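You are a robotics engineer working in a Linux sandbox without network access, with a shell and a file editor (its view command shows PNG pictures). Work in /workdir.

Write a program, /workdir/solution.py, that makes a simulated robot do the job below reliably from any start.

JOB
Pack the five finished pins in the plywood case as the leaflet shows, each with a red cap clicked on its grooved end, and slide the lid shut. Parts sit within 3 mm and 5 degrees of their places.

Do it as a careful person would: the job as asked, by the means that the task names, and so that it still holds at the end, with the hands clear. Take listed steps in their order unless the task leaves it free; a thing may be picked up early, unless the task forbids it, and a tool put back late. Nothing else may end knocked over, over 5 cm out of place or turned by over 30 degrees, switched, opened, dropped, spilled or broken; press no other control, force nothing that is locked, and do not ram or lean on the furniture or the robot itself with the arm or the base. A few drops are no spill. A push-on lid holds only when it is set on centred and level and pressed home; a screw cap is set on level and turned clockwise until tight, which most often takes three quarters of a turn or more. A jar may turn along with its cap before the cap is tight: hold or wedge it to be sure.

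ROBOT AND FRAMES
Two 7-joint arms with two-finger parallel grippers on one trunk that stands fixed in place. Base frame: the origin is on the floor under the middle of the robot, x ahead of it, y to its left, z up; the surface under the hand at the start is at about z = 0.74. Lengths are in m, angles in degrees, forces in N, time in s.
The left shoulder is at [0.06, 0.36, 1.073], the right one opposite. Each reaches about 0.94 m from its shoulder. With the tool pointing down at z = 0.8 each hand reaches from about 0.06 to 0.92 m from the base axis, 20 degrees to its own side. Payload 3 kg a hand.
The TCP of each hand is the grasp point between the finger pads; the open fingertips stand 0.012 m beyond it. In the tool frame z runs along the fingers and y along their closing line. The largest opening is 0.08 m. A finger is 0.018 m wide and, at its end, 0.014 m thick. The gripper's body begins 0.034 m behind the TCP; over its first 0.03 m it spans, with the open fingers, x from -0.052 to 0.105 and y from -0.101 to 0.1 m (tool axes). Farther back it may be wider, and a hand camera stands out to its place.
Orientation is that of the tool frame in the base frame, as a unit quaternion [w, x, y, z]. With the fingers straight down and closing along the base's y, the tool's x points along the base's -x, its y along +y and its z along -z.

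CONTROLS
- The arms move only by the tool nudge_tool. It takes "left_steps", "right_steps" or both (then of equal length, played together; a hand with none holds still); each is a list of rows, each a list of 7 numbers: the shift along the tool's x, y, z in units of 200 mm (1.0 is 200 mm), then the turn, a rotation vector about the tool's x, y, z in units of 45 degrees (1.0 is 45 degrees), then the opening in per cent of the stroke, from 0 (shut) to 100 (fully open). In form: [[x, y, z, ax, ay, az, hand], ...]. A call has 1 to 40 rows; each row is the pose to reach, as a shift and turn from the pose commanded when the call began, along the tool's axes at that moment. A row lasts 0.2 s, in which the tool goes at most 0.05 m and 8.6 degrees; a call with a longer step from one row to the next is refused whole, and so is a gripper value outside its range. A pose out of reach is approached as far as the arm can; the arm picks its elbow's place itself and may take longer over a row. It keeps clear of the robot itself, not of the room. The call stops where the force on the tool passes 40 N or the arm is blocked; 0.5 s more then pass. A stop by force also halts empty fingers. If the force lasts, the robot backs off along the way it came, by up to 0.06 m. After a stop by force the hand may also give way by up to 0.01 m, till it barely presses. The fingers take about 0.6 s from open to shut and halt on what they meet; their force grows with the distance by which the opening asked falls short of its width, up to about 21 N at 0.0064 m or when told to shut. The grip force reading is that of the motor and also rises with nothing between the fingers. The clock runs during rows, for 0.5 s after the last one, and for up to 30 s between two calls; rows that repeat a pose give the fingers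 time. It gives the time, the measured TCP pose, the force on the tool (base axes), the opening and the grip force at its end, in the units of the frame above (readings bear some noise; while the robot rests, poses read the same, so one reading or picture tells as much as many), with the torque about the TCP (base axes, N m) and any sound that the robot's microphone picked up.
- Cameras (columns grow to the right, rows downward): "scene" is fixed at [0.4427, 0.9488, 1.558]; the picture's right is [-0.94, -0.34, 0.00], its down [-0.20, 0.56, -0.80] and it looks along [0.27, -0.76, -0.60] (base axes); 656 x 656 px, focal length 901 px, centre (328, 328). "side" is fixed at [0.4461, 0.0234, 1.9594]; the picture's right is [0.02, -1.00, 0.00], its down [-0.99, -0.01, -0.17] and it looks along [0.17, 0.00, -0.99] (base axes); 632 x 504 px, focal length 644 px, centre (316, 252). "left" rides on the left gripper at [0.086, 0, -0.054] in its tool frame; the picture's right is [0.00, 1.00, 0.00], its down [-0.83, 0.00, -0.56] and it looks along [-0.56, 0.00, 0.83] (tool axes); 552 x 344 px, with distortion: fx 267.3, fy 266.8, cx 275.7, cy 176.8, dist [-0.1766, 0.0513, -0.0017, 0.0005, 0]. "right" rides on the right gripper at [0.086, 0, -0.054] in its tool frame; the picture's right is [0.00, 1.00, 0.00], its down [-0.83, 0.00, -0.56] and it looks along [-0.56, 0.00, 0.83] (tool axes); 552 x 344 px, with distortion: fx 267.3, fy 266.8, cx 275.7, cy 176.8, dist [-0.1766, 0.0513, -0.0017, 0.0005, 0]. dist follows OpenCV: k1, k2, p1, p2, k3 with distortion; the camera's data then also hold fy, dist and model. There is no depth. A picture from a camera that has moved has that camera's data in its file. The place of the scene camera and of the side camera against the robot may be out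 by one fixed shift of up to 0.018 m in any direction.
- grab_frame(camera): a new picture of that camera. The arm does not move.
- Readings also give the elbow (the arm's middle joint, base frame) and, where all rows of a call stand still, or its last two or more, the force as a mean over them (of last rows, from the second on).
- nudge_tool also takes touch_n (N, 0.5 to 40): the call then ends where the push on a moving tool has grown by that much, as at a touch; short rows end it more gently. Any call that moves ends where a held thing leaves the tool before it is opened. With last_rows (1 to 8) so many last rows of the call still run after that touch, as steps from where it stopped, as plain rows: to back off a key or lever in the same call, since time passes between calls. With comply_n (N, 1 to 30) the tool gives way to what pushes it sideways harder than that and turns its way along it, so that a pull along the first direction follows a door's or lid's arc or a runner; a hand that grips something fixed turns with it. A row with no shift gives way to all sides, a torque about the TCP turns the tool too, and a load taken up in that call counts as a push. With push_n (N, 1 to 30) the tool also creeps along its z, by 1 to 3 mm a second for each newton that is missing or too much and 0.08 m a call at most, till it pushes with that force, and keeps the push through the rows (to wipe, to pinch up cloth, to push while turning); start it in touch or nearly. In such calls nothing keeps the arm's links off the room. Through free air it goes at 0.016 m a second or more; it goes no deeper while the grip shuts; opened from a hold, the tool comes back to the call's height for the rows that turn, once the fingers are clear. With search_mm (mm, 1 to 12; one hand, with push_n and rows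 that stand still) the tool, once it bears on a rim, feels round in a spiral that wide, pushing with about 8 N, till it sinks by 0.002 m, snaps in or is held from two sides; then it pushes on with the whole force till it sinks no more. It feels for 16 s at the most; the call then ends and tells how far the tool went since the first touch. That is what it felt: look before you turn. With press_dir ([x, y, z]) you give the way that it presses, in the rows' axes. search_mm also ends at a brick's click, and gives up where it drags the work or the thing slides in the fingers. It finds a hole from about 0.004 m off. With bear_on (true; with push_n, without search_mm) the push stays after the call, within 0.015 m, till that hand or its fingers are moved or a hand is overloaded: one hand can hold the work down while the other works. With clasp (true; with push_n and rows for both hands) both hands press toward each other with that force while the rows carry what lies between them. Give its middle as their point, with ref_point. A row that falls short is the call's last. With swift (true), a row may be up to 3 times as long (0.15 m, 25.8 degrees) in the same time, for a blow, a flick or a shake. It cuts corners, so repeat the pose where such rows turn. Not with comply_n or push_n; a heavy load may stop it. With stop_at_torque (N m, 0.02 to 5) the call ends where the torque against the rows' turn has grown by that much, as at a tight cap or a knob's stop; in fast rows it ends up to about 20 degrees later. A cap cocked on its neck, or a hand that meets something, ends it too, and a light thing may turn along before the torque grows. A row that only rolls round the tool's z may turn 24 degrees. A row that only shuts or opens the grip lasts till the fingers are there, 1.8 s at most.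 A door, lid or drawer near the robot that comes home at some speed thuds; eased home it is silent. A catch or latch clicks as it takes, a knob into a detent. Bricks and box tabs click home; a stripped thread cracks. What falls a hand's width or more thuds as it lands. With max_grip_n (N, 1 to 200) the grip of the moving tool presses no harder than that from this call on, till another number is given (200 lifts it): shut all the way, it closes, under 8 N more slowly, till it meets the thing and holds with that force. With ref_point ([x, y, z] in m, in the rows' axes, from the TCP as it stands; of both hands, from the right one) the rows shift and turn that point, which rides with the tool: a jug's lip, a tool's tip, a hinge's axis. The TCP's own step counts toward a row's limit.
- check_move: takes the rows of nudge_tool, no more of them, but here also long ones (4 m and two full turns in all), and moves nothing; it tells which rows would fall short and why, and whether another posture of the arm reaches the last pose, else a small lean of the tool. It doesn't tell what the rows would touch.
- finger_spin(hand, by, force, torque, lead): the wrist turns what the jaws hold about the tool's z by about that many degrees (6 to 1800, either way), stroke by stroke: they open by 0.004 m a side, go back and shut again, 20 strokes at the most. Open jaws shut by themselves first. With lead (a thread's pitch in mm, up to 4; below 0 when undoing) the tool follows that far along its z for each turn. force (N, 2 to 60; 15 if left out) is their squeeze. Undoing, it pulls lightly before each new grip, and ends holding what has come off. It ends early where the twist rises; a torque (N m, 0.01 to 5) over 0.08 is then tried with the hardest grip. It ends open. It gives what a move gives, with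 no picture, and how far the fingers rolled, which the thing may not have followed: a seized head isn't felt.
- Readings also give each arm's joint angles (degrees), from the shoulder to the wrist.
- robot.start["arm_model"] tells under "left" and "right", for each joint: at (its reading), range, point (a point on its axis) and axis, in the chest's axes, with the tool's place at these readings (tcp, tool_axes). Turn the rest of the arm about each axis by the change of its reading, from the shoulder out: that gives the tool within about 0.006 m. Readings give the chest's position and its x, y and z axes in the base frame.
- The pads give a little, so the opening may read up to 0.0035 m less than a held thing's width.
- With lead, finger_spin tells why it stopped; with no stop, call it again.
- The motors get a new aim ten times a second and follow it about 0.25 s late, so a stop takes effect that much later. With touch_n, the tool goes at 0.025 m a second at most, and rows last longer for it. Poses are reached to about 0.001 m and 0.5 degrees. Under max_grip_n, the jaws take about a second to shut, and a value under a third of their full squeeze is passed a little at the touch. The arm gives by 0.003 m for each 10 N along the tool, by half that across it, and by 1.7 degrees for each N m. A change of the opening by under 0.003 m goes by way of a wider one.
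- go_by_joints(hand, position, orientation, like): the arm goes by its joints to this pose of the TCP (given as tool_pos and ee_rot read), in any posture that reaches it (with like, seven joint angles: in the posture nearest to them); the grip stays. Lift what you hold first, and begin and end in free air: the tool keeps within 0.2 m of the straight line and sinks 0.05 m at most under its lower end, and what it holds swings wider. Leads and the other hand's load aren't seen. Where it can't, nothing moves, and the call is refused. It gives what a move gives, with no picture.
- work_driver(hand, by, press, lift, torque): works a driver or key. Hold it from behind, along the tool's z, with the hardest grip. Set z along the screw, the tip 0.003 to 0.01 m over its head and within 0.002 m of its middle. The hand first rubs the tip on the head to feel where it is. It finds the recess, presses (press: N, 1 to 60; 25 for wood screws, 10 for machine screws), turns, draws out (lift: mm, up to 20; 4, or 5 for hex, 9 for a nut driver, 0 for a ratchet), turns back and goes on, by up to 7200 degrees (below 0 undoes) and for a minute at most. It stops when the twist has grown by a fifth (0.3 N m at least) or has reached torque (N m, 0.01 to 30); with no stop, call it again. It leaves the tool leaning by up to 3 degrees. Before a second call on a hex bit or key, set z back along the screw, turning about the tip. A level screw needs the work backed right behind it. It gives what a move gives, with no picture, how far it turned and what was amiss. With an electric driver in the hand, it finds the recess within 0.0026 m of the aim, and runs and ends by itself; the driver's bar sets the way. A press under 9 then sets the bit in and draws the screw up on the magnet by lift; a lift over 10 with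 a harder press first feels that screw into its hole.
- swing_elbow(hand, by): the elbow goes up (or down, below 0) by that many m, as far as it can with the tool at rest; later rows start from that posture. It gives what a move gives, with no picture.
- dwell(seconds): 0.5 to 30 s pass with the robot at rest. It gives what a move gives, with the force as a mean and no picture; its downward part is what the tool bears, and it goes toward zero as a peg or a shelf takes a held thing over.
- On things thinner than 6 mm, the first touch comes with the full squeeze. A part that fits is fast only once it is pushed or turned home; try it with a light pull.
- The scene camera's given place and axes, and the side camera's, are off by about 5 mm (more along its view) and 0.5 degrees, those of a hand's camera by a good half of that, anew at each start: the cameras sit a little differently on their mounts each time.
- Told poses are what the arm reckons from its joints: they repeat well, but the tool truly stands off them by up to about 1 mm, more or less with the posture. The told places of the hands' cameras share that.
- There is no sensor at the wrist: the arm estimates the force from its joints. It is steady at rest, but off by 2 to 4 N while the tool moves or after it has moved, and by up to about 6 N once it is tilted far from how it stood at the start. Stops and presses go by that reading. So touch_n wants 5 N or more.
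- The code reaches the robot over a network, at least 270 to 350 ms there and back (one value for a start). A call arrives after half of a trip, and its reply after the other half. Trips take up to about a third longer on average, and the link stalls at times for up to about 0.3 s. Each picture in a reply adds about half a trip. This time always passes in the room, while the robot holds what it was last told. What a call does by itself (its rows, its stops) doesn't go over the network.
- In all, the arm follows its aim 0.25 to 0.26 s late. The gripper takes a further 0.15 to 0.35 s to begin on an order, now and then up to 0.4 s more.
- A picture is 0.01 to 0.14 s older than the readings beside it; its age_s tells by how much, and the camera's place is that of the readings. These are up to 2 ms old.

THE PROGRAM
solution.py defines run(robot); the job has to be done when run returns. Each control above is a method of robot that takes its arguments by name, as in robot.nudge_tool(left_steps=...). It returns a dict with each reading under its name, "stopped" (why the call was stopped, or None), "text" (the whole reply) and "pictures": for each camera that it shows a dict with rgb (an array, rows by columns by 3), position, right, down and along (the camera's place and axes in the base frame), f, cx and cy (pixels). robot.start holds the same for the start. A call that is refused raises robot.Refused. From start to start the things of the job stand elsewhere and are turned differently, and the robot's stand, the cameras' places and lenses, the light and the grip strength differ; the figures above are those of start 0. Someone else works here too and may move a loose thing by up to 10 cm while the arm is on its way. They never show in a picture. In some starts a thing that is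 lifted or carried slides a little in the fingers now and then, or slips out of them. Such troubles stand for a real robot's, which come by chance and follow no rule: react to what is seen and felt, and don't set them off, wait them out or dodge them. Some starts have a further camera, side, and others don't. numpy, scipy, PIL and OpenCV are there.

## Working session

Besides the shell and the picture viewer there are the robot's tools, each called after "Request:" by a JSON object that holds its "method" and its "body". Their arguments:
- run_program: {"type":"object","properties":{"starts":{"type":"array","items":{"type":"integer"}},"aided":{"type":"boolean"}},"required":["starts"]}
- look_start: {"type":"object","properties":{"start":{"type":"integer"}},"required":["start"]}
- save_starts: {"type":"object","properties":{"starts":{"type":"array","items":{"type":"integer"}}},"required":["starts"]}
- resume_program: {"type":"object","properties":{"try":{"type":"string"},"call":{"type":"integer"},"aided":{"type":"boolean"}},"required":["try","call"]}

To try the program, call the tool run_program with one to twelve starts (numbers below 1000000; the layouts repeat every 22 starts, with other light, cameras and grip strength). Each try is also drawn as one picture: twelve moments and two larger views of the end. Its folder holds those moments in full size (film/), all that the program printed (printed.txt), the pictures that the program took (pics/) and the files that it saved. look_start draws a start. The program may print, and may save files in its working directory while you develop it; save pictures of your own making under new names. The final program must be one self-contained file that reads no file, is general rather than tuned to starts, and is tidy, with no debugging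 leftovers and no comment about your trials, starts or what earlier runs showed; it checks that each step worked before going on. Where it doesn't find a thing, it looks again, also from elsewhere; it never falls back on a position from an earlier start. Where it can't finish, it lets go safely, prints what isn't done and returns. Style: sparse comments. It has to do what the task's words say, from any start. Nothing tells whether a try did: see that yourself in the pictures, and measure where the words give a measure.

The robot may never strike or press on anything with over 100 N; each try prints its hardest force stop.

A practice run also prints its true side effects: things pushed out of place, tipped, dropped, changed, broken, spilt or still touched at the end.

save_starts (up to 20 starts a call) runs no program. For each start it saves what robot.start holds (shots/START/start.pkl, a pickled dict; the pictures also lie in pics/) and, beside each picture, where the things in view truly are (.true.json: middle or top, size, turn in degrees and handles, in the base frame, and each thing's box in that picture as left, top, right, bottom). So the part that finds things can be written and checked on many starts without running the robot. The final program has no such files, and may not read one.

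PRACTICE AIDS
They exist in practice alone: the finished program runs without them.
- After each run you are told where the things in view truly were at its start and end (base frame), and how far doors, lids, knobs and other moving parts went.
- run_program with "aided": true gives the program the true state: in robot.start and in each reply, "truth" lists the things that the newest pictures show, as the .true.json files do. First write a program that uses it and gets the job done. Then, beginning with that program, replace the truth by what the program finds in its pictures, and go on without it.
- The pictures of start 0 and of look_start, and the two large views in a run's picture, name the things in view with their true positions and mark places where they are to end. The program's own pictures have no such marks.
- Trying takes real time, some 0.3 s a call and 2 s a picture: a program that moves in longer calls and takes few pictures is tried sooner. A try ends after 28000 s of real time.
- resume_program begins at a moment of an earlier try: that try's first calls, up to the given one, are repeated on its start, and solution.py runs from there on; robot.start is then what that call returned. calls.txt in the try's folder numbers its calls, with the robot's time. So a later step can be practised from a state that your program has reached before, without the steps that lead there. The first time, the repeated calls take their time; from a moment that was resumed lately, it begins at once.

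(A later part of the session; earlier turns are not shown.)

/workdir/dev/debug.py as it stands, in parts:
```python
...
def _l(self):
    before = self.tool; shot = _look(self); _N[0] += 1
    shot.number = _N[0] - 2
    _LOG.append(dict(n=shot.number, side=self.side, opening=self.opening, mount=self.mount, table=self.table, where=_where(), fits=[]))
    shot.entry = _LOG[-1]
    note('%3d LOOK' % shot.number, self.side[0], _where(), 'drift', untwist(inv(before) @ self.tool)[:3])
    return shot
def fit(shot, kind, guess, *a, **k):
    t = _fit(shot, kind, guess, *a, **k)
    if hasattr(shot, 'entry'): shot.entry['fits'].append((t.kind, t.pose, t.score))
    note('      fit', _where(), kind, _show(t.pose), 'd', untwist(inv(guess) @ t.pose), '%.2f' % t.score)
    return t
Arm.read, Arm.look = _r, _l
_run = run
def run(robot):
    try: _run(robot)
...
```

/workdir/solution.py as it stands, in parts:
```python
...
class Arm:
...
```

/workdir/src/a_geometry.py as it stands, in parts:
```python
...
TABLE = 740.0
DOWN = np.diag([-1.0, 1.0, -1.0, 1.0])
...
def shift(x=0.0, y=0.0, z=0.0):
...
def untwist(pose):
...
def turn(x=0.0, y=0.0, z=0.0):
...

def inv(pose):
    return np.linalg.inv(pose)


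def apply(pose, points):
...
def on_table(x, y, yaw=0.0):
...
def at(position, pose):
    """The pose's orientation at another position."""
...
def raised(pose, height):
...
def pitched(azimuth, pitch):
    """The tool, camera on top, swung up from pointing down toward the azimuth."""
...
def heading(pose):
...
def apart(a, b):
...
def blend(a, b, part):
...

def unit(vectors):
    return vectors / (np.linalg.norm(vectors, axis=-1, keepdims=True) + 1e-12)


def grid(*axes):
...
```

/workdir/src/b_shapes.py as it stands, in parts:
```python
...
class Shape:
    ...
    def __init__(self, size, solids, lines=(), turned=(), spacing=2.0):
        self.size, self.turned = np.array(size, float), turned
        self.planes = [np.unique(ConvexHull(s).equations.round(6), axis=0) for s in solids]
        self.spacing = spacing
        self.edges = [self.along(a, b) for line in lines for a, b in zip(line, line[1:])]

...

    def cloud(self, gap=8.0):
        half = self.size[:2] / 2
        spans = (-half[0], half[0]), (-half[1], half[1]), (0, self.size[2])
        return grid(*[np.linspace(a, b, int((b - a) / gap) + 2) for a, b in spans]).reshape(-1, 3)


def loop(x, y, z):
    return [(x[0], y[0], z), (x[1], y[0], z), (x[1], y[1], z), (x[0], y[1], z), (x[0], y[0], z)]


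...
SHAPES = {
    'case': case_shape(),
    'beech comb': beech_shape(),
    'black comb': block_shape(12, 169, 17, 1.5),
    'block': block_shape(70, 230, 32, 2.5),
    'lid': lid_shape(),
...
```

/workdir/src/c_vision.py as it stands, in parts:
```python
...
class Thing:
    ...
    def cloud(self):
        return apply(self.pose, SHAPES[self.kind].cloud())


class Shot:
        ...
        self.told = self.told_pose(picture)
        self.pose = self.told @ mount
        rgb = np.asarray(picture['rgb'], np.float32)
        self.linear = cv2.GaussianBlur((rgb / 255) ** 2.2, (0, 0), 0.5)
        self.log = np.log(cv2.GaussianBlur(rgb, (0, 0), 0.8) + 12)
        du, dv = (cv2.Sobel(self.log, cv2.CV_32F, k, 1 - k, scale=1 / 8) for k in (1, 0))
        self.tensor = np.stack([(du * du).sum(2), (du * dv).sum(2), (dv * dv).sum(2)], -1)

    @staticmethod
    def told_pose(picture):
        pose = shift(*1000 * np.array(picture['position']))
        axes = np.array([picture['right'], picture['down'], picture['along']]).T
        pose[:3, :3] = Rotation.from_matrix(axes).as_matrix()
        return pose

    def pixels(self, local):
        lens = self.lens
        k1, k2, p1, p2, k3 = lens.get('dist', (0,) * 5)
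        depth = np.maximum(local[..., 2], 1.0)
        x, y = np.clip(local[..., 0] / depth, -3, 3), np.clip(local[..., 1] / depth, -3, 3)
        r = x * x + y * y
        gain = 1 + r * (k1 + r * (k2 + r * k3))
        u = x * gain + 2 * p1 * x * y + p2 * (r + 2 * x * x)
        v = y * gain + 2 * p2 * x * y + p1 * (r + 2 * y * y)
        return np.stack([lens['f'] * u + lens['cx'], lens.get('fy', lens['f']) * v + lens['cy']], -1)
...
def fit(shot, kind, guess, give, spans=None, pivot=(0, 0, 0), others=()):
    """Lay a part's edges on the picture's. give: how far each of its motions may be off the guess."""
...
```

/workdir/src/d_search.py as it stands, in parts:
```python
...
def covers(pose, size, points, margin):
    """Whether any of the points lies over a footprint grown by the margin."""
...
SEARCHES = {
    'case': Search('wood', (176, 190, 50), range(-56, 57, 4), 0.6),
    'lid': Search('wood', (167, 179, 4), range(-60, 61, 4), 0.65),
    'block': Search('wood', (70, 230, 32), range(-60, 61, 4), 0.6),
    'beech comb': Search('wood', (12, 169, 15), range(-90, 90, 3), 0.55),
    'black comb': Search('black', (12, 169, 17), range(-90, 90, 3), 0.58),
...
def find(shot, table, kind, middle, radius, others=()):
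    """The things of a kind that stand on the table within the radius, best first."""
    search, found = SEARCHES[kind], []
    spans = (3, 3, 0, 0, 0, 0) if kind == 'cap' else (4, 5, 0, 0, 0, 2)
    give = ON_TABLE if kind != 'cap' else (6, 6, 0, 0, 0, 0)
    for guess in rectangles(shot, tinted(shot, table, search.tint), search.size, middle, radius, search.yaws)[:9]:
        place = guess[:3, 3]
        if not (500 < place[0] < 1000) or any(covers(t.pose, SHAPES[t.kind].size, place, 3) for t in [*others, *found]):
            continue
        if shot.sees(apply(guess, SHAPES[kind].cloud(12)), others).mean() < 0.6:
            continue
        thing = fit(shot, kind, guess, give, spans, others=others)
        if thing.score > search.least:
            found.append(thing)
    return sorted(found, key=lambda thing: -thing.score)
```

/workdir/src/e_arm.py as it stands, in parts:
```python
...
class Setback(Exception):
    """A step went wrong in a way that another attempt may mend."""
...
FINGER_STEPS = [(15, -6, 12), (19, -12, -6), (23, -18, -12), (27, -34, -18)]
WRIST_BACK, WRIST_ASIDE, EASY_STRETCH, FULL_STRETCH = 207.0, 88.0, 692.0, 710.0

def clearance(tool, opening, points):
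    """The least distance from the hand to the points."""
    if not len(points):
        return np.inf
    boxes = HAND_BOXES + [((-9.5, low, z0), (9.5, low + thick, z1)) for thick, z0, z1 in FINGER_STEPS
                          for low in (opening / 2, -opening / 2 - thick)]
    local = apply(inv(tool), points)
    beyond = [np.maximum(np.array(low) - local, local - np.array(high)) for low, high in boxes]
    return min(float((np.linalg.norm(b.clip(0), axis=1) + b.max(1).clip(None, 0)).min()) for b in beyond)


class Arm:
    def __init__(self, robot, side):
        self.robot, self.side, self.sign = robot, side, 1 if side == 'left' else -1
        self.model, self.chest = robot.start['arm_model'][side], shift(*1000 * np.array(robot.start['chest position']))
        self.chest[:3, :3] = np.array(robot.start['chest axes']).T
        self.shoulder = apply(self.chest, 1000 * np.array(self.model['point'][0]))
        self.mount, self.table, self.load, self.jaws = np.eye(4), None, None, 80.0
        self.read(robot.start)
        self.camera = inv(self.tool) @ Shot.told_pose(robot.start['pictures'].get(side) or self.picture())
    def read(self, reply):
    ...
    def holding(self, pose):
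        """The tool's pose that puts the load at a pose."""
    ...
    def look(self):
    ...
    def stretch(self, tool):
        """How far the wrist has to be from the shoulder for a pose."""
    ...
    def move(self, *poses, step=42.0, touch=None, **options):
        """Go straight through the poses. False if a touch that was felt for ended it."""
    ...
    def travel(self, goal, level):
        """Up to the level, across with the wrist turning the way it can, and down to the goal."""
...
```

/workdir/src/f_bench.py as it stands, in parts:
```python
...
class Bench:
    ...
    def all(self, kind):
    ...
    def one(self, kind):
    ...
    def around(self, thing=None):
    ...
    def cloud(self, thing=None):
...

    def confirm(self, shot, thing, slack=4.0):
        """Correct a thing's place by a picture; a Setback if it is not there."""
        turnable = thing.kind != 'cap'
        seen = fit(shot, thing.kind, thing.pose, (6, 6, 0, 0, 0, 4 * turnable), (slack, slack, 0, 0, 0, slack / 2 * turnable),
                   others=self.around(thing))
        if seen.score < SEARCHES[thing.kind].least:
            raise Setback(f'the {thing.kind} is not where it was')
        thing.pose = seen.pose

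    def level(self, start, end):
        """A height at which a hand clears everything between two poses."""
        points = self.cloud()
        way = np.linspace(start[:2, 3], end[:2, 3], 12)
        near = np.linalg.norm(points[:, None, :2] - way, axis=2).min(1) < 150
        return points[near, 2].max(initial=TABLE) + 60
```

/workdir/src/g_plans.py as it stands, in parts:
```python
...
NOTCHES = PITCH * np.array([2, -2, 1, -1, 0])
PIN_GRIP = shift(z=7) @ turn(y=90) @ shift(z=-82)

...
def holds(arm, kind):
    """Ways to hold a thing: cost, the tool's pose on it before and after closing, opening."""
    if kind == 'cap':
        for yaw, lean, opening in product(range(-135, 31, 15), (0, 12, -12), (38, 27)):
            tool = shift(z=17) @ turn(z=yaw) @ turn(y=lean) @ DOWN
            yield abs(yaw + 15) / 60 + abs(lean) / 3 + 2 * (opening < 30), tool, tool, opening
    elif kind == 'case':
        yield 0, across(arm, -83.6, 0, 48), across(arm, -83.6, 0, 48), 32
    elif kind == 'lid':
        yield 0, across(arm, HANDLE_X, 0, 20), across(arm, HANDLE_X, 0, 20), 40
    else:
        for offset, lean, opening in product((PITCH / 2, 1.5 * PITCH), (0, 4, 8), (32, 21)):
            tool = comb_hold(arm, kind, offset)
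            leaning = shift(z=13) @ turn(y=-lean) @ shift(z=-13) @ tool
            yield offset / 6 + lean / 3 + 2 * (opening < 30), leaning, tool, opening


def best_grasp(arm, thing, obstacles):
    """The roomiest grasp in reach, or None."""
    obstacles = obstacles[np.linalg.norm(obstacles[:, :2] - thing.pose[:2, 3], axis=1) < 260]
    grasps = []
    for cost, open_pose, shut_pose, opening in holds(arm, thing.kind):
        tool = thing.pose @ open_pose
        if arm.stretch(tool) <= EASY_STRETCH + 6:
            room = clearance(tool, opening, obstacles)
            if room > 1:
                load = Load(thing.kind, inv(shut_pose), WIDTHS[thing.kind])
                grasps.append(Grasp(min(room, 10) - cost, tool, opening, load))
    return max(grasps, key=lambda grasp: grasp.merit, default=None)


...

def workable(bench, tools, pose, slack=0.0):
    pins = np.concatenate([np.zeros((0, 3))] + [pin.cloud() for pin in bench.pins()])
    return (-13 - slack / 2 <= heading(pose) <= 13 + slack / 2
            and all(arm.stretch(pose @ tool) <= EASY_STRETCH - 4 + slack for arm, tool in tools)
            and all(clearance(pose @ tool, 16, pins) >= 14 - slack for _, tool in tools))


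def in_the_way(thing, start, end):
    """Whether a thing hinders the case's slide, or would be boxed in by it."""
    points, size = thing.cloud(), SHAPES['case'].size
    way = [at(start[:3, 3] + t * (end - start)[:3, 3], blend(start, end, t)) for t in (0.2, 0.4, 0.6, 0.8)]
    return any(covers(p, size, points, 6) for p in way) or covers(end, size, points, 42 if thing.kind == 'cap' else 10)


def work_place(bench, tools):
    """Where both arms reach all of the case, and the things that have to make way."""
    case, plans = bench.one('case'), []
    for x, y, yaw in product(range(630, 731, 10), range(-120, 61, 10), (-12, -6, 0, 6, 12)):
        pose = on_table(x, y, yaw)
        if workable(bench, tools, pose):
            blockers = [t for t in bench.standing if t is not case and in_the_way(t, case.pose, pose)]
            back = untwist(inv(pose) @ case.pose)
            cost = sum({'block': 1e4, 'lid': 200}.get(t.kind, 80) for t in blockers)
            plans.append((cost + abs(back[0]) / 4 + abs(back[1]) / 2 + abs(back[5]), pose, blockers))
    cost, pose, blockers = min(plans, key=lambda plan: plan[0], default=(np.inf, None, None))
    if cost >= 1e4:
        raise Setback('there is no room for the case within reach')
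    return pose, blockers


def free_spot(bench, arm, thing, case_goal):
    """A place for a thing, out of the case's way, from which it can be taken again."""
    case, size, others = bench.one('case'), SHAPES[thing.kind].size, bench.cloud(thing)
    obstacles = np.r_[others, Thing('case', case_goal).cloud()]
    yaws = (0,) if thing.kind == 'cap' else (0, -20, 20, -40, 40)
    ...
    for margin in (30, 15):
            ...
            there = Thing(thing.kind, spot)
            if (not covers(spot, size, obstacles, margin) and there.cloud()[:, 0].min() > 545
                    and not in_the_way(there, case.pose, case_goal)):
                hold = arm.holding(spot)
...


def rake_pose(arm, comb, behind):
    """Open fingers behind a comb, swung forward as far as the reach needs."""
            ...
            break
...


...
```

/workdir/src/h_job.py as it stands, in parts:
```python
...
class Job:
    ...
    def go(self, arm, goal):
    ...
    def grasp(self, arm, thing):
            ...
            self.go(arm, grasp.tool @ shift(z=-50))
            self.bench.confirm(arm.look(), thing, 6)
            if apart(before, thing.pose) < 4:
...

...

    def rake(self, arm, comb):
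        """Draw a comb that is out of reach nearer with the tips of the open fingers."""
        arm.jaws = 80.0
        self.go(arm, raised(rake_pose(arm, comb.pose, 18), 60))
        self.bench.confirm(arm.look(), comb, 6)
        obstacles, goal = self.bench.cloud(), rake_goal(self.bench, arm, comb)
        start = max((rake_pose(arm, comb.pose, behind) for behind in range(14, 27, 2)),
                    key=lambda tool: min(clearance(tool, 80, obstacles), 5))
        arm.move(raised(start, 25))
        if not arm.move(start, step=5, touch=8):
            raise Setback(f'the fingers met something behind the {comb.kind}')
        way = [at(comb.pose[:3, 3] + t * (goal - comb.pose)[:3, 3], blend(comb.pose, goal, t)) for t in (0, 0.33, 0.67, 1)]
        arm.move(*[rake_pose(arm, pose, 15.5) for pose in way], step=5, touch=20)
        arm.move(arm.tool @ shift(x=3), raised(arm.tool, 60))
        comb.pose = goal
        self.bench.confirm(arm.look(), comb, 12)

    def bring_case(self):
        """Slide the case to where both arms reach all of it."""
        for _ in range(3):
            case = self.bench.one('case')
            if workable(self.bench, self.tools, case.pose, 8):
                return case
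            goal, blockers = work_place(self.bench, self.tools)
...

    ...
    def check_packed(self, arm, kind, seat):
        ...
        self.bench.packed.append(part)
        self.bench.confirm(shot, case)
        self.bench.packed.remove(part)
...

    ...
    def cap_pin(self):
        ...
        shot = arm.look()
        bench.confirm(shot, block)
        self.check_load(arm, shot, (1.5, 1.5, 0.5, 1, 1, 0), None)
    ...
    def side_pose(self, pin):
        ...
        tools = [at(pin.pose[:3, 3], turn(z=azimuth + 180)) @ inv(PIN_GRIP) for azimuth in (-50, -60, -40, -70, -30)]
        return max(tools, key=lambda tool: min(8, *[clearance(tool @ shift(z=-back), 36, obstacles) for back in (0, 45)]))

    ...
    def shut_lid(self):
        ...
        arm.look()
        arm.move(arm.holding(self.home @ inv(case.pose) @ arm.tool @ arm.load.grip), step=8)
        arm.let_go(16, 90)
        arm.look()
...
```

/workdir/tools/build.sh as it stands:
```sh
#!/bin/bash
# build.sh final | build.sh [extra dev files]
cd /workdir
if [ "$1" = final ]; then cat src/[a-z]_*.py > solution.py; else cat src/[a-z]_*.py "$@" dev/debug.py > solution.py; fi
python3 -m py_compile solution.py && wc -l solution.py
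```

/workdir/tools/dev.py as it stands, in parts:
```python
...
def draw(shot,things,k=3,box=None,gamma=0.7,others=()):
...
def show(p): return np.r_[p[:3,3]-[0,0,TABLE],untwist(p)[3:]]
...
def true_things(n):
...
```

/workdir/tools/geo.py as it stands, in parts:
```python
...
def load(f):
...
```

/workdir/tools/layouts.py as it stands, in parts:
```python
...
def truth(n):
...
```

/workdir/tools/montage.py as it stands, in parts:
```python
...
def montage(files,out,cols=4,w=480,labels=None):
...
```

```bash
cd /workdir && python3 - <<'EOF'
import re
def sub(f,a,b,c=1):
    s=open(f).read(); assert a in s,(f,a); open(f,'w').write(s.replace(a,b,c))
def between(f,a,b,new):
    s=open(f).read(); i=s.index(a); j=s.index(b,i) if b else len(s); open(f,'w').write(s[:i]+new+s[j:])
between('src/b_shapes.py','    def cloud(self, gap=8.0):','def loop(','''    @staticmethod
    def skin(solid):
        """Points on a solid's top, or all the way down a tall one."""
        low, high = np.min(solid, 0), np.max(solid, 0)
        spans = [np.linspace(a, b, int((b - a) / 10.5) + 2) for a, b in zip(low, high)]
        return grid(*spans[:2], spans[2] if high[2] > 100 else high[2:]).reshape(-1, 3)


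''')
sub('src/b_shapes.py',"        self.spacing = spacing\n","        self.spacing, self.cloud = spacing, np.unique(np.concatenate([self.skin(s) for s in solids]), axis=0)\n")
sub('src/c_vision.py',"SHAPES[self.kind].cloud())","SHAPES[self.kind].cloud)")
sub('src/d_search.py',"SHAPES[kind].cloud(12)","SHAPES[kind].cloud")
sub('src/a_geometry.py','''def inv(pose):
    return np.linalg.inv(pose)''','''def inv(pose):
    return np.linalg.inv(pose)''')
sub('src/a_geometry.py','''def unit(vectors):''','''def slid(a, b, part):
    """That part of the way from a to b, along a straight line."""
    return at(a[:3, 3] + part * (b - a)[:3, 3], blend(a, b, part))


def unit(vectors):''')
between('src/e_arm.py','    local = apply(inv(tool), points)','class Arm:','''    low, high = np.moveaxis(np.array(boxes)[:, :, None], 1, 0)
    local = apply(inv(tool), points)
    beyond = np.maximum(low - local, local - high)
    return float((np.linalg.norm(beyond.clip(0), axis=2) + beyond.max(2).clip(None, 0)).min())


''')
sub('src/e_arm.py','''    if not len(points):
        return np.inf
''','''    points = points[np.linalg.norm(points - apply(tool, (0, 0, -90)), axis=1) < 180]
    if not len(points):
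        return np.inf
''')
sub('src/g_plans.py',"    obstacles = obstacles[np.linalg.norm(obstacles[:, :2] - thing.pose[:2, 3], axis=1) < 260]\n","")
sub('src/g_plans.py',"range(-135, 31, 15)","range(-180, 61, 15)")
between('src/g_plans.py','def workable(','def free_spot(','''def workable(bench, tools, pose, slack=0.0):
    if abs(heading(pose)) > 25 + slack or any(arm.stretch(pose @ tool) > EASY_STRETCH - 4 + slack for arm, tool in tools):
        return False
    pins = np.concatenate([np.zeros((0, 3))] + [pin.cloud() for pin in bench.pins()])
    return all(clearance(pose @ tool, 16, pins) >= 14 - slack for _, tool in tools)


def in_the_way(things, start, end):
    """The things that hinder the case's slide or would be boxed in by it."""
    size, way = SHAPES['case'].size, [slid(start, end, part) for part in (0.2, 0.4, 0.6, 0.8)]
    return [thing for thing in things if any(covers(pose, size, thing.cloud(), 6) for pose in way)
            or covers(end, size, thing.cloud(), 42 if thing.kind == 'cap' else 10)]


def work_place(bench, tools):
    """Where both arms reach all of the case, and the things that have to make way."""
    case, best = bench.one('case'), (1e4, None, None)
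    others = [thing for thing in bench.standing if thing is not case]
    places = [on_table(*place) for place in product(range(630, 731, 10), range(-120, 61, 10), range(-24, 25, 6))]
    efforts = [np.abs(untwist(inv(pose) @ case.pose)) @ [0.25, 0.5, 0, 0, 0, 1.5] for pose in places]
    for effort, pose in sorted(zip(efforts, places), key=lambda pair: pair[0]):
        if effort < best[0] and workable(bench, tools, pose):
            blockers = in_the_way(others, case.pose, pose)
            cost = effort + sum({'block': 1e4, 'lid': 200}.get(thing.kind, 60) for thing in blockers)
            best = min(best, (cost, pose, blockers), key=lambda plan: plan[0])
    if best[1] is None:
        raise Setback('there is no room for the case within reach')
    return best[1:]


''')
sub('src/g_plans.py',"not in_the_way(there, case.pose, case_goal)","not in_the_way([there], case.pose, case_goal)")
between('src/g_plans.py','def rake_pose(',None,'''def hook(comb, along, skew, pitch, gap=0.0):
    """Open fingers swung forward, their tips behind a comb's top edge; with a skew, only the farther one."""
    behind = 6 + gap + HOOK_DEPTH * np.tan(np.radians(pitch)) * np.cos(np.radians(skew))
    tip = shift(behind, along, SHAPES[comb.kind].size[2] - HOOK_DEPTH)
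    return comb.pose @ tip @ pitched(skew, pitch) @ shift(9, -40 * np.sign(skew), -12)


def best_hook(arm, comb, obstacles):
    ways = [*product((0, -16, 16, -28, 28), [0], (30, 36, 42, 48)), *product((-16, 16, -48, 48), (-26, 26, -36, 36), (36, 42))]
    plans = []
    for along, skew, pitch in ways:
        tool = hook(comb, along, skew, pitch, 3)
        if arm.stretch(tool) <= FULL_STRETCH and clearance(tool, 80, obstacles) > 0.5:
            strain = max(0.0, arm.stretch(tool) - EASY_STRETCH)
            plans.append((strain + abs(along) / 6 + abs(skew) / 2 + pitch / 10, along, skew, pitch))
    if not plans:
        raise Setback(f'the {comb.kind} is out of reach')
    return min(plans)[1:]


def rake_goal(arm, comb, along, obstacles):
    """A near place on the robot's side of a comb where it can be grasped."""
    best = (-np.inf, None)
    for x, y, yaw in product(range(10, 161, 5), (0, -20, 20), (0, -8, 8, -16, 16)):
        cost = x / 15 + abs(y) / 20 + abs(yaw) / 10
        if max(abs(y), abs(yaw)) > x / 3 or 8 - cost < best[0]:
            continue
        there = Thing(comb.kind, shift(-x, y) @ comb.pose @ turn(z=yaw))
        grasp = best_grasp(arm, Thing(comb.kind, shift(x=4) @ there.pose), obstacles)
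        if (grasp and not covers(there.pose, SHAPES[comb.kind].size, obstacles, 4) and best_grasp(arm, there, obstacles)
                and clearance(hook(there, along, 0, 30), 80, obstacles) > 3):
            best = max(best, (grasp.merit - cost, there.pose), key=lambda plan: plan[0])
    if best[1] is None:
        raise Setback(f'there is no room for the {comb.kind} within reach')
    return best[1]


''')
sub('src/g_plans.py',"PIN_GRIP =","HOOK_DEPTH = 9.0\nPIN_GRIP =")
sub('src/e_arm.py',"692.0, 710.0","692.0, 706.0")
between('src/h_job.py','    def rake(self','    def bring_case(','''    def rake(self, arm, comb):
        """Draw a comb that is out of reach nearer with the tips of the open fingers."""
        arm.jaws = 80.0
        self.go(arm, raised(hook(comb, *best_hook(arm, comb, self.bench.cloud())), 60))
        self.bench.confirm(arm, comb, 6)
        along, skew, pitch = best_hook(arm, comb, self.bench.cloud())
        start = hook(comb, along, skew, pitch, 3)
        arm.move(raised(start, 22))
        if not arm.move(start, step=5, touch=8):
            raise Setback(f'the fingers met something behind the {comb.kind}')
        if skew:
            arm.move(hook(comb, along, skew, pitch, -32), step=4, touch=20)
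            share = 32 / (1 + (along / 45) ** 2)
            comb.pose = comb.pose @ shift(x=-share) @ turn(z=np.degrees(share * along / 45 ** 2))
        else:
            goal = rake_goal(arm, comb, along, self.bench.cloud(comb))
            way = [hook(Thing(comb.kind, slid(comb.pose, goal, t)), along, 0, pitch + t * (30 - pitch)) for t in (0, 0.3, 0.6, 1)]
            arm.move(*way, step=5, touch=20)
            comb.pose = goal
        arm.move(shift(2, 0, 3) @ arm.tool, raised(arm.tool, 60), step=20)
        self.bench.confirm(arm, comb, 8)

''')
s=open('src/h_job.py').read()
s=s.replace("self.bench.confirm(arm.look(), ","self.bench.confirm(arm, ").replace("bench.confirm(shot, case)","bench.confirm(arm, case, shot=shot)").replace("bench.confirm(shot, block)","bench.confirm(arm, block, shot=shot)")
s=s.replace("min(8, *[clearance(tool","min(4, *[clearance(tool")
s=s.replace('''        arm.move(arm.holding(self.home @ inv(case.pose) @ arm.tool @ arm.load.grip), step=8)
''','''        pushes = [slid(case.pose, self.home, part) @ inv(case.pose) @ arm.tool for part in np.linspace(1, 0, 21)]
        arm.move(next((tool for tool in pushes if arm.stretch(tool) < EASY_STRETCH), arm.tool), step=8)
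''')
open('src/h_job.py','w').write(s)
between('src/f_bench.py','    def confirm(','    def level(','''    def confirm(self, arm, thing, slack=4.0, shot=None):
        """Correct a thing's place by a picture; a Setback if it is not there or thereabouts."""
        shot, others, turns = shot or arm.look(), self.around(thing), thing.kind != 'cap'
        spans = (slack, slack, 0, 0, 0, turns * slack / 2)
        seen = fit(shot, thing.kind, thing.pose, (6, 6, 0, 0, 0, 4 * turns), spans, others=others)
        if seen.score < SEARCHES[thing.kind].least:
            others = [other for other in self.standing if other is not thing]
            seen = next(iter(find(shot, arm.table, thing.kind, thing.pose[:2, 3], 120, others)), None)
        if not seen:
            raise Setback(f'the {thing.kind} is not where it was')
        thing.pose = seen.pose

''')
EOF
cat > /tmp/t10.py <<'EOF'
from dev import *
import layouts
class R:
    start=pickle.load(open('/workdir/shots/0/start.pkl','rb'))
ims=[]
lean=lambda t:np.degrees(np.arccos(np.clip(-t[2,2],-1,1)))
for n in (map(int,sys.argv[1:]) if sys.argv[1:] else range(22)):
    t0=time.time()
    job=Job(R); b=job.bench; b.standing=true_things(n); case=b.one('case')
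    try:
        goal,bl=work_place(b,job.tools)
    except Setback as e: print(n,e); continue
    out=f'{n} {show(case.pose)[[0,1,5]].round().astype(int)}->{show(goal)[[0,1,5]].round().astype(int)} {[t.kind for t in bl] or ""}'
    ex=[(apply(goal,loop((-88,88),(-95,95),0))/1000,(0,160,0))]
    for t in bl:
        arm=job.left if t.kind in job.sides[job.left] else job.right
        g=best_grasp(arm,t,b.cloud(t))
        if not g: out+=' NOGRASP'; continue
        out+=' %.0f '%g.merit
        arm.load=g.load; t.pose=free_spot(b,arm,t,goal); arm.load=None
        s=SHAPES[t.kind].size/2; ex.append((apply(t.pose,loop((-s[0],s[0]),(-s[1],s[1]),0))/1000,(255,0,255)))
    case.pose=goal
    def combs(arm,kind):
        o=''
        for k in range(2):
          try:
            for _ in range(4):
                G=[(best_grasp(arm,t,b.cloud(t)),t) for t in b.all(kind)]
                if any(g for g,_ in G): break
                t=min(b.all(kind),key=lambda c:c.pose[0,3]); 
                al,sk,p=best_hook(arm,t,b.cloud()); o+=' [%d %d %d s%.0f'%(al,sk,p,arm.stretch(hook(t,al,sk,p,3)))
                if sk:
                    share = 32 / (1 + (al / 45) ** 2); gl=t.pose @ shift(x=-share) @ turn(z=np.degrees(share * al / 45 ** 2))
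                else: gl=rake_goal(arm,t,al,b.cloud(t))
                o+=' d%.0f]'%apart(gl,t.pose); t.pose=gl
                ex.append((apply(t.pose,loop((-6,6),(-84,84),0))/1000,(255,0,255)))
            g,t=max(G,key=lambda p:p[0].merit if p[0] else -99); o+=' %.0f/l%.0f'%(g.merit,lean(g.tool)); b.standing.remove(t)
          except Setback as e: o+=' '+str(e).upper(); b.standing.remove(t)
        return o
    out+=combs(job.right,'beech comb')+' |'
    for k in range(5):
        G=[(best_grasp(job.left,t,b.cloud(t)),t) for t in b.all('cap')]
        g,t=max(G,key=lambda p:p[0].merit if p[0] else -99); out+=' %.0f'%g.merit if g else ' NOCAP'; b.standing.remove(t)
        tool=job.side_pose(b.pins()[0]); ob=np.concatenate([t.cloud() for t in b.around() if apart(t.pose,b.pins()[0].pose)>3 or t.kind=='block'])
        az,c=np.degrees(np.arctan2(tool[1,2],tool[0,2])),min(clearance(tool@shift(z=-k),36,ob) for k in (0,45))
        if abs(az+50)>1 or c<4: out+='(%.0f,%.0f)'%(az,c)
        b.holes=b.holes[1:]
    out+=' |'+combs(job.left,'black comb')
    print(out,'%.0fs'%(time.time()-t0),flush=True); ims.append(layouts.draw(layouts.truth(n),extra=ex))
montage(ims,'/workdir/view/plans.png',4,500)
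EOF
timeout 500 ./py /tmp/t10.py
```

```text
0 [792 -37  -6]->[670 -60  -6]  6/l4 [-28 0 48 s697 d85] 7/l0 | 10 10 10 10(-40,4) 9(-30,5) | -6/l8 [0 0 42 s688 d40] -2/l8 2s
1 [751  -5 -15]->[670 -70   0]  7/l0 6/l4 | 10 10 10 10(-40,5) 9(-40,5) | 4/l4 [-48 -26 42 s701 d15] [-28 0 42 s700 d78] -1/l8 3s
2 [750 -29   8]->[690 -30   6]  7/l0 [0 0 30 s679 d50] 7/l0 | 10 10 10 10 4 | 1/l8 [-48 -26 42 s695 d15] [-28 0 48 s692 d80] 6/l4 1s
3 [785 -41   5]->[680 -50   6]  7/l0 [0 0 30 s672 d45] 7/l0 | 10 10 10 10(-40,5) 10(-40,5) | 4/l4 [0 0 36 s687 d45] 6/l4 1s
4 [780 -31   4]->[680 -50   6]  7/l0 [0 0 48 s692 d80] 7/l0 | 10 10 10 10 3 | -1/l8 [28 0 48 s690 d65] 6/l4 2s
5 [755 -14   8]->[680 -40  18]  7/l0 [0 0 36 s687 d60] 7/l0 | 10 10 9 9(-40,5) 9(-40,5) | 2/l4 [0 0 48 s697 d65] 6/l4 1s
6 [798 -45   1]->[690 -40   0]  7/l0 [-16 0 42 s693 d75] 7/l0 | 10 10 9 10(-40,5) 9(-40,5) | -1/l8 [28 0 48 s702 d68] -1/l8 2s
7 [754   6   8]->[700   0   6]  6/l4 [0 0 30 s692 d60] 7/l0 | 10 10 10 9 0 | 2/l4 [28 0 48 s695 d60] -1/l8 3s
8 [780 -42   9]->[670 -60  12]  7/l0 [0 0 42 s692 d75] 7/l0 | 10 10 10 9(-40,5) 9(-40,5) | -1/l8 [0 0 42 s689 d45] -1/l8 2s
9 [832   0  -1]->[700 -20   0] ['cap'] 4  7/l0 6/l4 | 10 10 10 10(-40,5) 10(-40,5) | 6/l4 [0 0 36 s691 d70] 7/l0 2s
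10 [791 -32   0]->[690 -40   0]  7/l0 [0 0 36 s690 d55] 7/l0 | 10 10 10 10 10 | 7/l0 THE BLACK COMB IS OUT OF REACH 1s
11 [789 -21 -16]->[680 -50   6]  7/l0 6/l4 | 10 10 10 10(-40,5) 9(-40,5) | 1/l8 [48 26 42 s696 d15] [28 0 48 s692 d68] 4/l4 2s
12 [755 -26  -7]->[690 -30  -6]  7/l0 [0 0 30 s692 d65] 7/l0 | 10 10 10 9 6 | 6/l0 [28 0 48 s691 d65] 6/l4 2s
13 [787 -19 -31]->[680 -50   0]  7/l0 [0 0 30 s683 d55] 7/l0 | 10 10 10 9 4 | 7/l0 [0 0 30 s667 d35] 7/l0 2s
14 [781 -22 -28]->[700   0 -24] ['cap'] 10  7/l0 [48 26 42 s705 d15] [28 0 48 s696 d100] 7/l0 | 10 10 10 10(-40,5) 9(-40,5) | 1/l8 [0 0 48 s704 d90] 7/l0 2s
15 [752  -9  -3]->[680 -40  18]  7/l0 [0 0 30 s674 d45] 7/l0 | 10 10 10 9 -0 | 7/l0 [0 0 30 s671 d40] 7/l0 2s
16 [793 -28 -22]->[700  10 -24]  7/l0 [0 0 42 s691 d60] 7/l0 | 10 10 10 10 10 | 7/l0 [16 26 42 s695 d28] [0 0 36 s688 d60] 7/l0 1s
17 [809 -49   1]->[660 -70   6] ['beech comb'] 2  7/l0 7/l0 | 10 10 10 10 9 | -1/l0 [0 0 36 s688 d60] 7/l0 2s
18 [777 -28  -9]->[680 -30 -12]  7/l0 [0 0 30 s677 d50] 7/l0 | 10 10 10 10(-40,5) 10(-40,4) | 4/l4 [48 26 42 s697 d15] [28 0 48 s697 d70] 4/l4 2s
19 [763 -44   8]->[680 -50   6] ['cap'] 10  7/l0 [-16 -26 42 s701 d28] [0 0 42 s690 d65] 7/l0 | 10 10 10 10 9 | 7/l0 [28 0 48 s692 d65] 5/l4 3s
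20 [753 -26 -20]->[690 -30   0]  -0/l0 5/l8 | 10 10 10 10 10(-40,5) | -9/l4 THE BLACK COMB IS OUT OF REACH 1s
21 [810 -49   1]->[660 -70   6] ['cap'] 10  7/l0 5/l8 | 10 10 10 10 8 | 1/l8 [0 0 48 s701 d85] 5/l0 3s
```

```bash
cd /workdir && cat > /tmp/t12.py <<'EOF'
from dev import *
class R:
    start=pickle.load(open('/workdir/shots/0/start.pkl','rb'))
job=Job(R); arm=job.left
for n in (10,20):
    c=max([t for t in true_things(n) if t.kind=='black comb'],key=lambda t:t.pose[0,3]); P=[]
    for al,sk,p in product((-70,-48,-16,16,48,70),(-56,-46,-36,-26,26,36,46,56),(36,42,48,54,60)):
        t=hook(c,al,sk,p,3); P.append((round(arm.stretch(t)),al,sk,p,round(clearance(t,80,c.cloud()),1),round(clearance(t,80,grid(np.arange(700,1000,6.),np.arange(0,450,6.),[740]).reshape(-1,3)),1)))
    print(n,*sorted(P)[:14],sep='\n')
EOF
./py /tmp/t12.py
cat > dev/x_reach.py <<'EOF'
def run(robot):
    arm = Arm(robot, 'left'); arm.travel(on_table(450, 450) @ shift(z=310) @ DOWN, TABLE + 280)
    arm.travel(shift(880, 330, TABLE + 230) @ pitched(0, 40), TABLE + 250)
    for x in range(925, 975, 4):
        goal = shift(x, 330, TABLE + 200) @ pitched(0, 48)
        s = untwist(inv(arm.tool) @ goal)
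        r = robot.check_move(left_steps=[[*map(float, s / [200, 200, 200, 45, 45, 45]), 100]])
        print(x, round(arm.stretch(goal), 1), r['text'][:150].replace('\n', ' '))
    for x in range(945, 985, 5):
        goal = shift(x, 330, TABLE + 200) @ pitched(0, 48)
        try: arm.move(goal, step=20)
        except Setback as e: print(e); break
        print(x, round(arm.stretch(goal), 1), round(arm.stretch(arm.tool), 1), untwist(inv(goal) @ arm.tool), arm.joints)
EOF
tools/build.sh dev/x_reach.py
```

```text
10
(702, 70, -36, 54, 3.4, 7.6)
(702, 70, -36, 60, 2.3, 3.4)
(703, 70, -46, 54, 3.1, 7.6)
(703, 70, -46, 60, 1.7, 3.5)
(703, 70, 26, 54, 1.7, 7.6)
(704, 48, -36, 54, 2.4, 7.6)
(704, 70, -36, 48, 2.9, 7.6)
(704, 70, 26, 60, 1.3, 3.4)
(705, 48, -46, 54, 3.7, 7.6)
(705, 48, -46, 60, 2.5, 3.7)
(705, 48, -36, 60, 2.9, 3.4)
(705, 48, 26, 54, 3.1, 7.7)
(705, 70, -46, 48, 4.0, 7.6)
(705, 70, 26, 48, 1.7, 7.6)
20
(703, -70, 36, 54, 3.4, 7.6)
(703, -70, 36, 60, 2.3, 3.4)
(704, -70, -36, 54, 3.3, 7.6)
(704, -70, -36, 60, -0.1, 3.4)
(704, -48, 36, 54, 2.4, 7.6)
(704, -48, 36, 60, 2.9, 3.4)
(705, -70, -26, 54, 1.7, 7.6)
(705, -70, -26, 60, 1.3, 3.4)
(705, -70, 36, 48, 2.9, 7.6)
(705, -48, -36, 54, 3.0, 7.7)
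(705, -48, -36, 60, 0.2, 3.4)
(705, -48, -26, 54, 3.1, 7.6)
(705, -48, 36, 48, 1.8, 7.6)
(706, -70, -36, 48, 2.4, 7.6)
1263 solution.py
```

Request:
{"method": "run_program", "body": {"starts": [0], "aided": true}}

```text
start 0: the program ran to its end; ended at 28 s after 24 calls; force stops 0; side effects: none; picture: runs/011_start0/film.png
truly, at the start (base frame, m): plywood case middle [0.792, -0.037, 0.769], turned -96.0 degrees; beech comb middle [0.912, -0.25, 0.75], turned -95.0 degrees; black comb middle [0.847, 0.217, 0.748], turned -91.0 degrees; beech comb middle [0.847, -0.279, 0.75], turned -111.0 degrees; black comb middle [0.881, 0.178, 0.748], turned -89.0 degrees; finished steel pin middle [0.72, 0.37, 0.823], turned -78.0 degrees; finished steel pin middle [0.73, 0.326, 0.823], turned -78.0 degrees; finished steel pin middle [0.739, 0.282, 0.823], turned -78.0 degrees; finished steel pin middle [0.749, 0.238, 0.823], turned -78.0 degrees; finished steel pin middle [0.758, 0.194, 0.823], turned -78.0 degrees; sliding plywood lid middle [0.666, -0.317, 0.752], turned -100.0 degrees; red end cap middle [0.57, 0.32, 0.749], turned -119.0 degrees; red end cap middle [0.557, 0.226, 0.749], turned -90.0 degrees; red end cap middle [0.591, 0.239, 0.749], turned -77.0 degrees; red end cap middle [0.581, 0.14, 0.749], turned -96.0 degrees; red end cap middle [0.631, 0.091, 0.749], turned -105.0 degrees
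truly, at the end (base frame, m): plywood case middle [0.792, -0.037, 0.769], turned -96.0 degrees; beech comb middle [0.912, -0.25, 0.75], turned -95.0 degrees; black comb middle [0.847, 0.217, 0.748], turned -91.0 degrees; beech comb middle [0.847, -0.279, 0.75], turned -111.0 degrees; black comb middle [0.881, 0.178, 0.748], turned -89.0 degrees; finished steel pin middle [0.72, 0.37, 0.823], turned -78.0 degrees; finished steel pin middle [0.73, 0.326, 0.823], turned -78.0 degrees; finished steel pin middle [0.739, 0.282, 0.823], turned -78.0 degrees; finished steel pin middle [0.749, 0.238, 0.823], turned -78.0 degrees; finished steel pin middle [0.758, 0.194, 0.823], turned -78.0 degrees; sliding plywood lid middle [0.666, -0.317, 0.752], turned -100.0 degrees; red end cap middle [0.57, 0.32, 0.749], turned -119.0 degrees; red end cap middle [0.557, 0.226, 0.749], turned -90.0 degrees; red end cap middle [0.591, 0.239, 0.749], turned -77.0 degrees; red end cap middle [0.581, 0.14, 0.749], turned -96.0 degrees; red end cap middle [0.631, 0.091, 0.749], turned -105.0 degrees
925 655.6 every row is in reach
929 659.6 every row is in reach
933 663.6 every row is in reach
937 667.5 every row is in reach
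941 671.5 every row is in reach
945 675.5 every row is in reach
949 679.5 every row is in reach
953 683.5 every row is in reach
957 687.4 every row is in reach
961 691.4 every row is in reach
965 695.4 every row is in reach
969 699.4 every row is in reach
973 703.4 every row is in reach
945 675.5 674.9 [-0.4 -0.  -0.3 -0.1  0.2  0.2] [ -11.    60.6   16.9   63.8  -44.9   11.1 -148.6]
950 680.5 680.7 [ 0.4 -0.6  0.2 -0.1  0.2  0.2] [ -11.    62.2   17.9   61.2  -44.2   12.3 -150.2]
955 685.5 685.9 [-0.2  1.1  0.2  0.2 -0.4 -0.2] [ -10.6   63.5   18.5   58.8  -43.4   14.2 -151. ]
960 690.4 690.0 [-0.1 -0.6 -0.3 -0.2  0.1 -0.1] [ -10.9   65.    19.6   56.5  -42.8   14.6 -152.9]
965 695.4 695.1 [-0.2  0.4 -0.2 -0.2  0.1 -0.1] [ -10.5   66.7   20.3   53.7  -42.2   15.8 -154.3]
970 700.4 701.4 [ 0.8 -0.1  0.5  0.1 -0.1  0.3] [  -9.9   69.    21.2   49.5  -41.4   17.9 -156.4]
975 705.4 704.4 [-0.5 -0.3 -0.7  0.2  0.1 -0.4] [  -9.5   70.2   21.4   47.4  -40.8   18.6 -156.7]
980 710.3 711.0 [ 0.6 -0.1  0.3  0.1 -0.1  0.3] [  -8.6   73.5   22.9   41.4  -39.5   21.2 -160.5]
```

```bash
cd /workdir && python3 - <<'EOF'
def sub(f,a,b,c=1):
    s=open(f).read(); assert a in s,(f,a); open(f,'w').write(s.replace(a,b,c))
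sub('src/e_arm.py',"692.0, 706.0","692.0, 711.0")
sub('src/g_plans.py',"(-26, 26, -36, 36), (36, 42))]","(-26, 26, -36, 36), (42, 48, 54))]")
sub('dev/debug.py',"def fit(shot, kind, guess, *a, **k):",'''_TRUTH = [None]
def _p(self):
    r = self.robot.grab_frame(camera=self.side); _TRUTH[0] = r.get('truth'); return r['pictures'][self.side]
Arm.picture = _p
_NAMES = {'case': ('case', 29), 'lid': ('lid', 12), 'beech comb': ('beech', 10), 'black comb': ('black', 8.5), 'cap': ('cap', 9), 'pin': ('pin', 75), 'capped pin': ('pin', 75)}
def _true(t):
    if not _TRUTH[0] or t.kind not in _NAMES: return ''
    name, h = _NAMES[t.kind]; c = apply(t.pose, (0, 0, h))
    T = [o for o in _TRUTH[0] if name in o['name']]
    if not T: return ''
    o = min(T, key=lambda o: np.linalg.norm(1000 * np.array(o['centre']) - c))
    return 'ERR %s tilt %s' % (c - 1000 * np.array(o['centre']), o['tilt']) + ('' if 'pin' in t.kind or t.kind == 'cap' else ' yaw %.1f' % (heading(t.pose) - o['yaw'] - 90))
def fit(shot, kind, guess, *a, **k):''')
sub('dev/debug.py',"'%.2f' % t.score)","'%.2f' % t.score, _true(t))")
sub('dev/debug.py',"table=self.table,","table=self.table, truth=_TRUTH[0],")
sub('dev/debug.py',"_run = run\n",'''_print = print
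def print(*a, **k):
    if 'file' not in k: _print('[%d]' % (_N[0] - 2), *a); _print('#####', *a, file=_OUT)
    else: _print(*a, **k)
_run = run
''')
EOF
timeout 100 ./py /tmp/t10.py 10 20 14 1; tools/build.sh
```

```text
10 [791 -32   0]->[690 -40   0]  7/l0 [0 0 36 s690 d55] 7/l0 | 10 10 10 10 10 | 7/l0 [16 26 54 s710 d28] [28 0 48 s692 d80] 7/l0 2s
20 [753 -26 -20]->[690 -30   0]  -0/l0 5/l8 | 10 10 10 10 10(-40,5) | -9/l4 [-16 -26 54 s707 d28] [-16 0 48 s693 d55] -1/l8 3s
14 [781 -22 -28]->[700   0 -24] ['cap'] 10  7/l0 [16 26 54 s702 d28] [0 0 48 s694 d85] 7/l0 | 10 10 10 10(-40,5) 9(-40,5) | 1/l8 [0 0 48 s704 d90] 7/l0 2s
1 [751  -5 -15]->[670 -70   0]  7/l0 6/l4 | 10 10 10 10(-40,5) 9(-40,5) | 4/l4 [-48 -26 54 s695 d15] [-28 0 42 s700 d78] -1/l8 3s
1266 solution.py
```

Request:
{"method": "run_program", "body": {"starts": [0], "aided": true}}

```text
start 0: the program ran to its end; ended at 617 s after 300 calls; force stops 0; side effects: none; picture: runs/012_start0/film.png
truly, at the start (base frame, m): plywood case middle [0.792, -0.037, 0.769], turned -96.0 degrees; beech comb middle [0.912, -0.25, 0.75], turned -95.0 degrees; black comb middle [0.847, 0.217, 0.748], turned -91.0 degrees; beech comb middle [0.847, -0.279, 0.75], turned -111.0 degrees; black comb middle [0.881, 0.178, 0.748], turned -89.0 degrees; finished steel pin middle [0.72, 0.37, 0.823], turned -78.0 degrees; finished steel pin middle [0.73, 0.326, 0.823], turned -78.0 degrees; finished steel pin middle [0.739, 0.282, 0.823], turned -78.0 degrees; finished steel pin middle [0.749, 0.238, 0.823], turned -78.0 degrees; finished steel pin middle [0.758, 0.194, 0.823], turned -78.0 degrees; sliding plywood lid middle [0.666, -0.317, 0.752], turned -100.0 degrees; red end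 cap middle [0.57, 0.32, 0.749], turned -119.0 degrees; red end cap middle [0.557, 0.226, 0.749], turned -90.0 degrees; red end cap middle [0.591, 0.239, 0.749], turned -77.0 degrees; red end cap middle [0.581, 0.14, 0.749], turned -96.0 degrees; red end cap middle [0.631, 0.091, 0.749], turned -105.0 degrees
truly, at the end (base frame, m): plywood case middle [0.794, -0.037, 0.769], turned -95.0 degrees; beech comb middle [0.756, -0.033, 0.756], turned -95.0 degrees; black comb middle [0.832, -0.041, 0.775], turned -95.0 degrees; beech comb middle [0.831, -0.041, 0.756], turned -95.0 degrees; black comb middle [0.765, -0.034, 0.776], turned -89.0 degrees; finished steel pin middle [0.801, 0.027, 0.766], turned -95.0 degrees; finished steel pin middle [0.787, -0.101, 0.766], turned -95.0 degrees; finished steel pin middle [0.797, -0.005, 0.766], turned -95.0 degrees; finished steel pin middle [0.791, -0.069, 0.766], turned -95.0 degrees; finished steel pin middle [0.794, -0.037, 0.766], turned -95.0 degrees; sliding plywood lid middle [0.789, -0.037, 0.798], turned -96.0 degrees; red end cap middle [0.866, -0.012, 0.766], turned -95.0 degrees; red end cap middle [0.869, 0.02, 0.766], turned -95.0 degrees; red end cap middle [0.856, -0.107, 0.766], turned -95.0 degrees; red end cap middle [0.86, -0.075, 0.766], turned -95.0 degrees; red end cap middle [0.863, -0.044, 0.766], turned -96.0 degrees
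```

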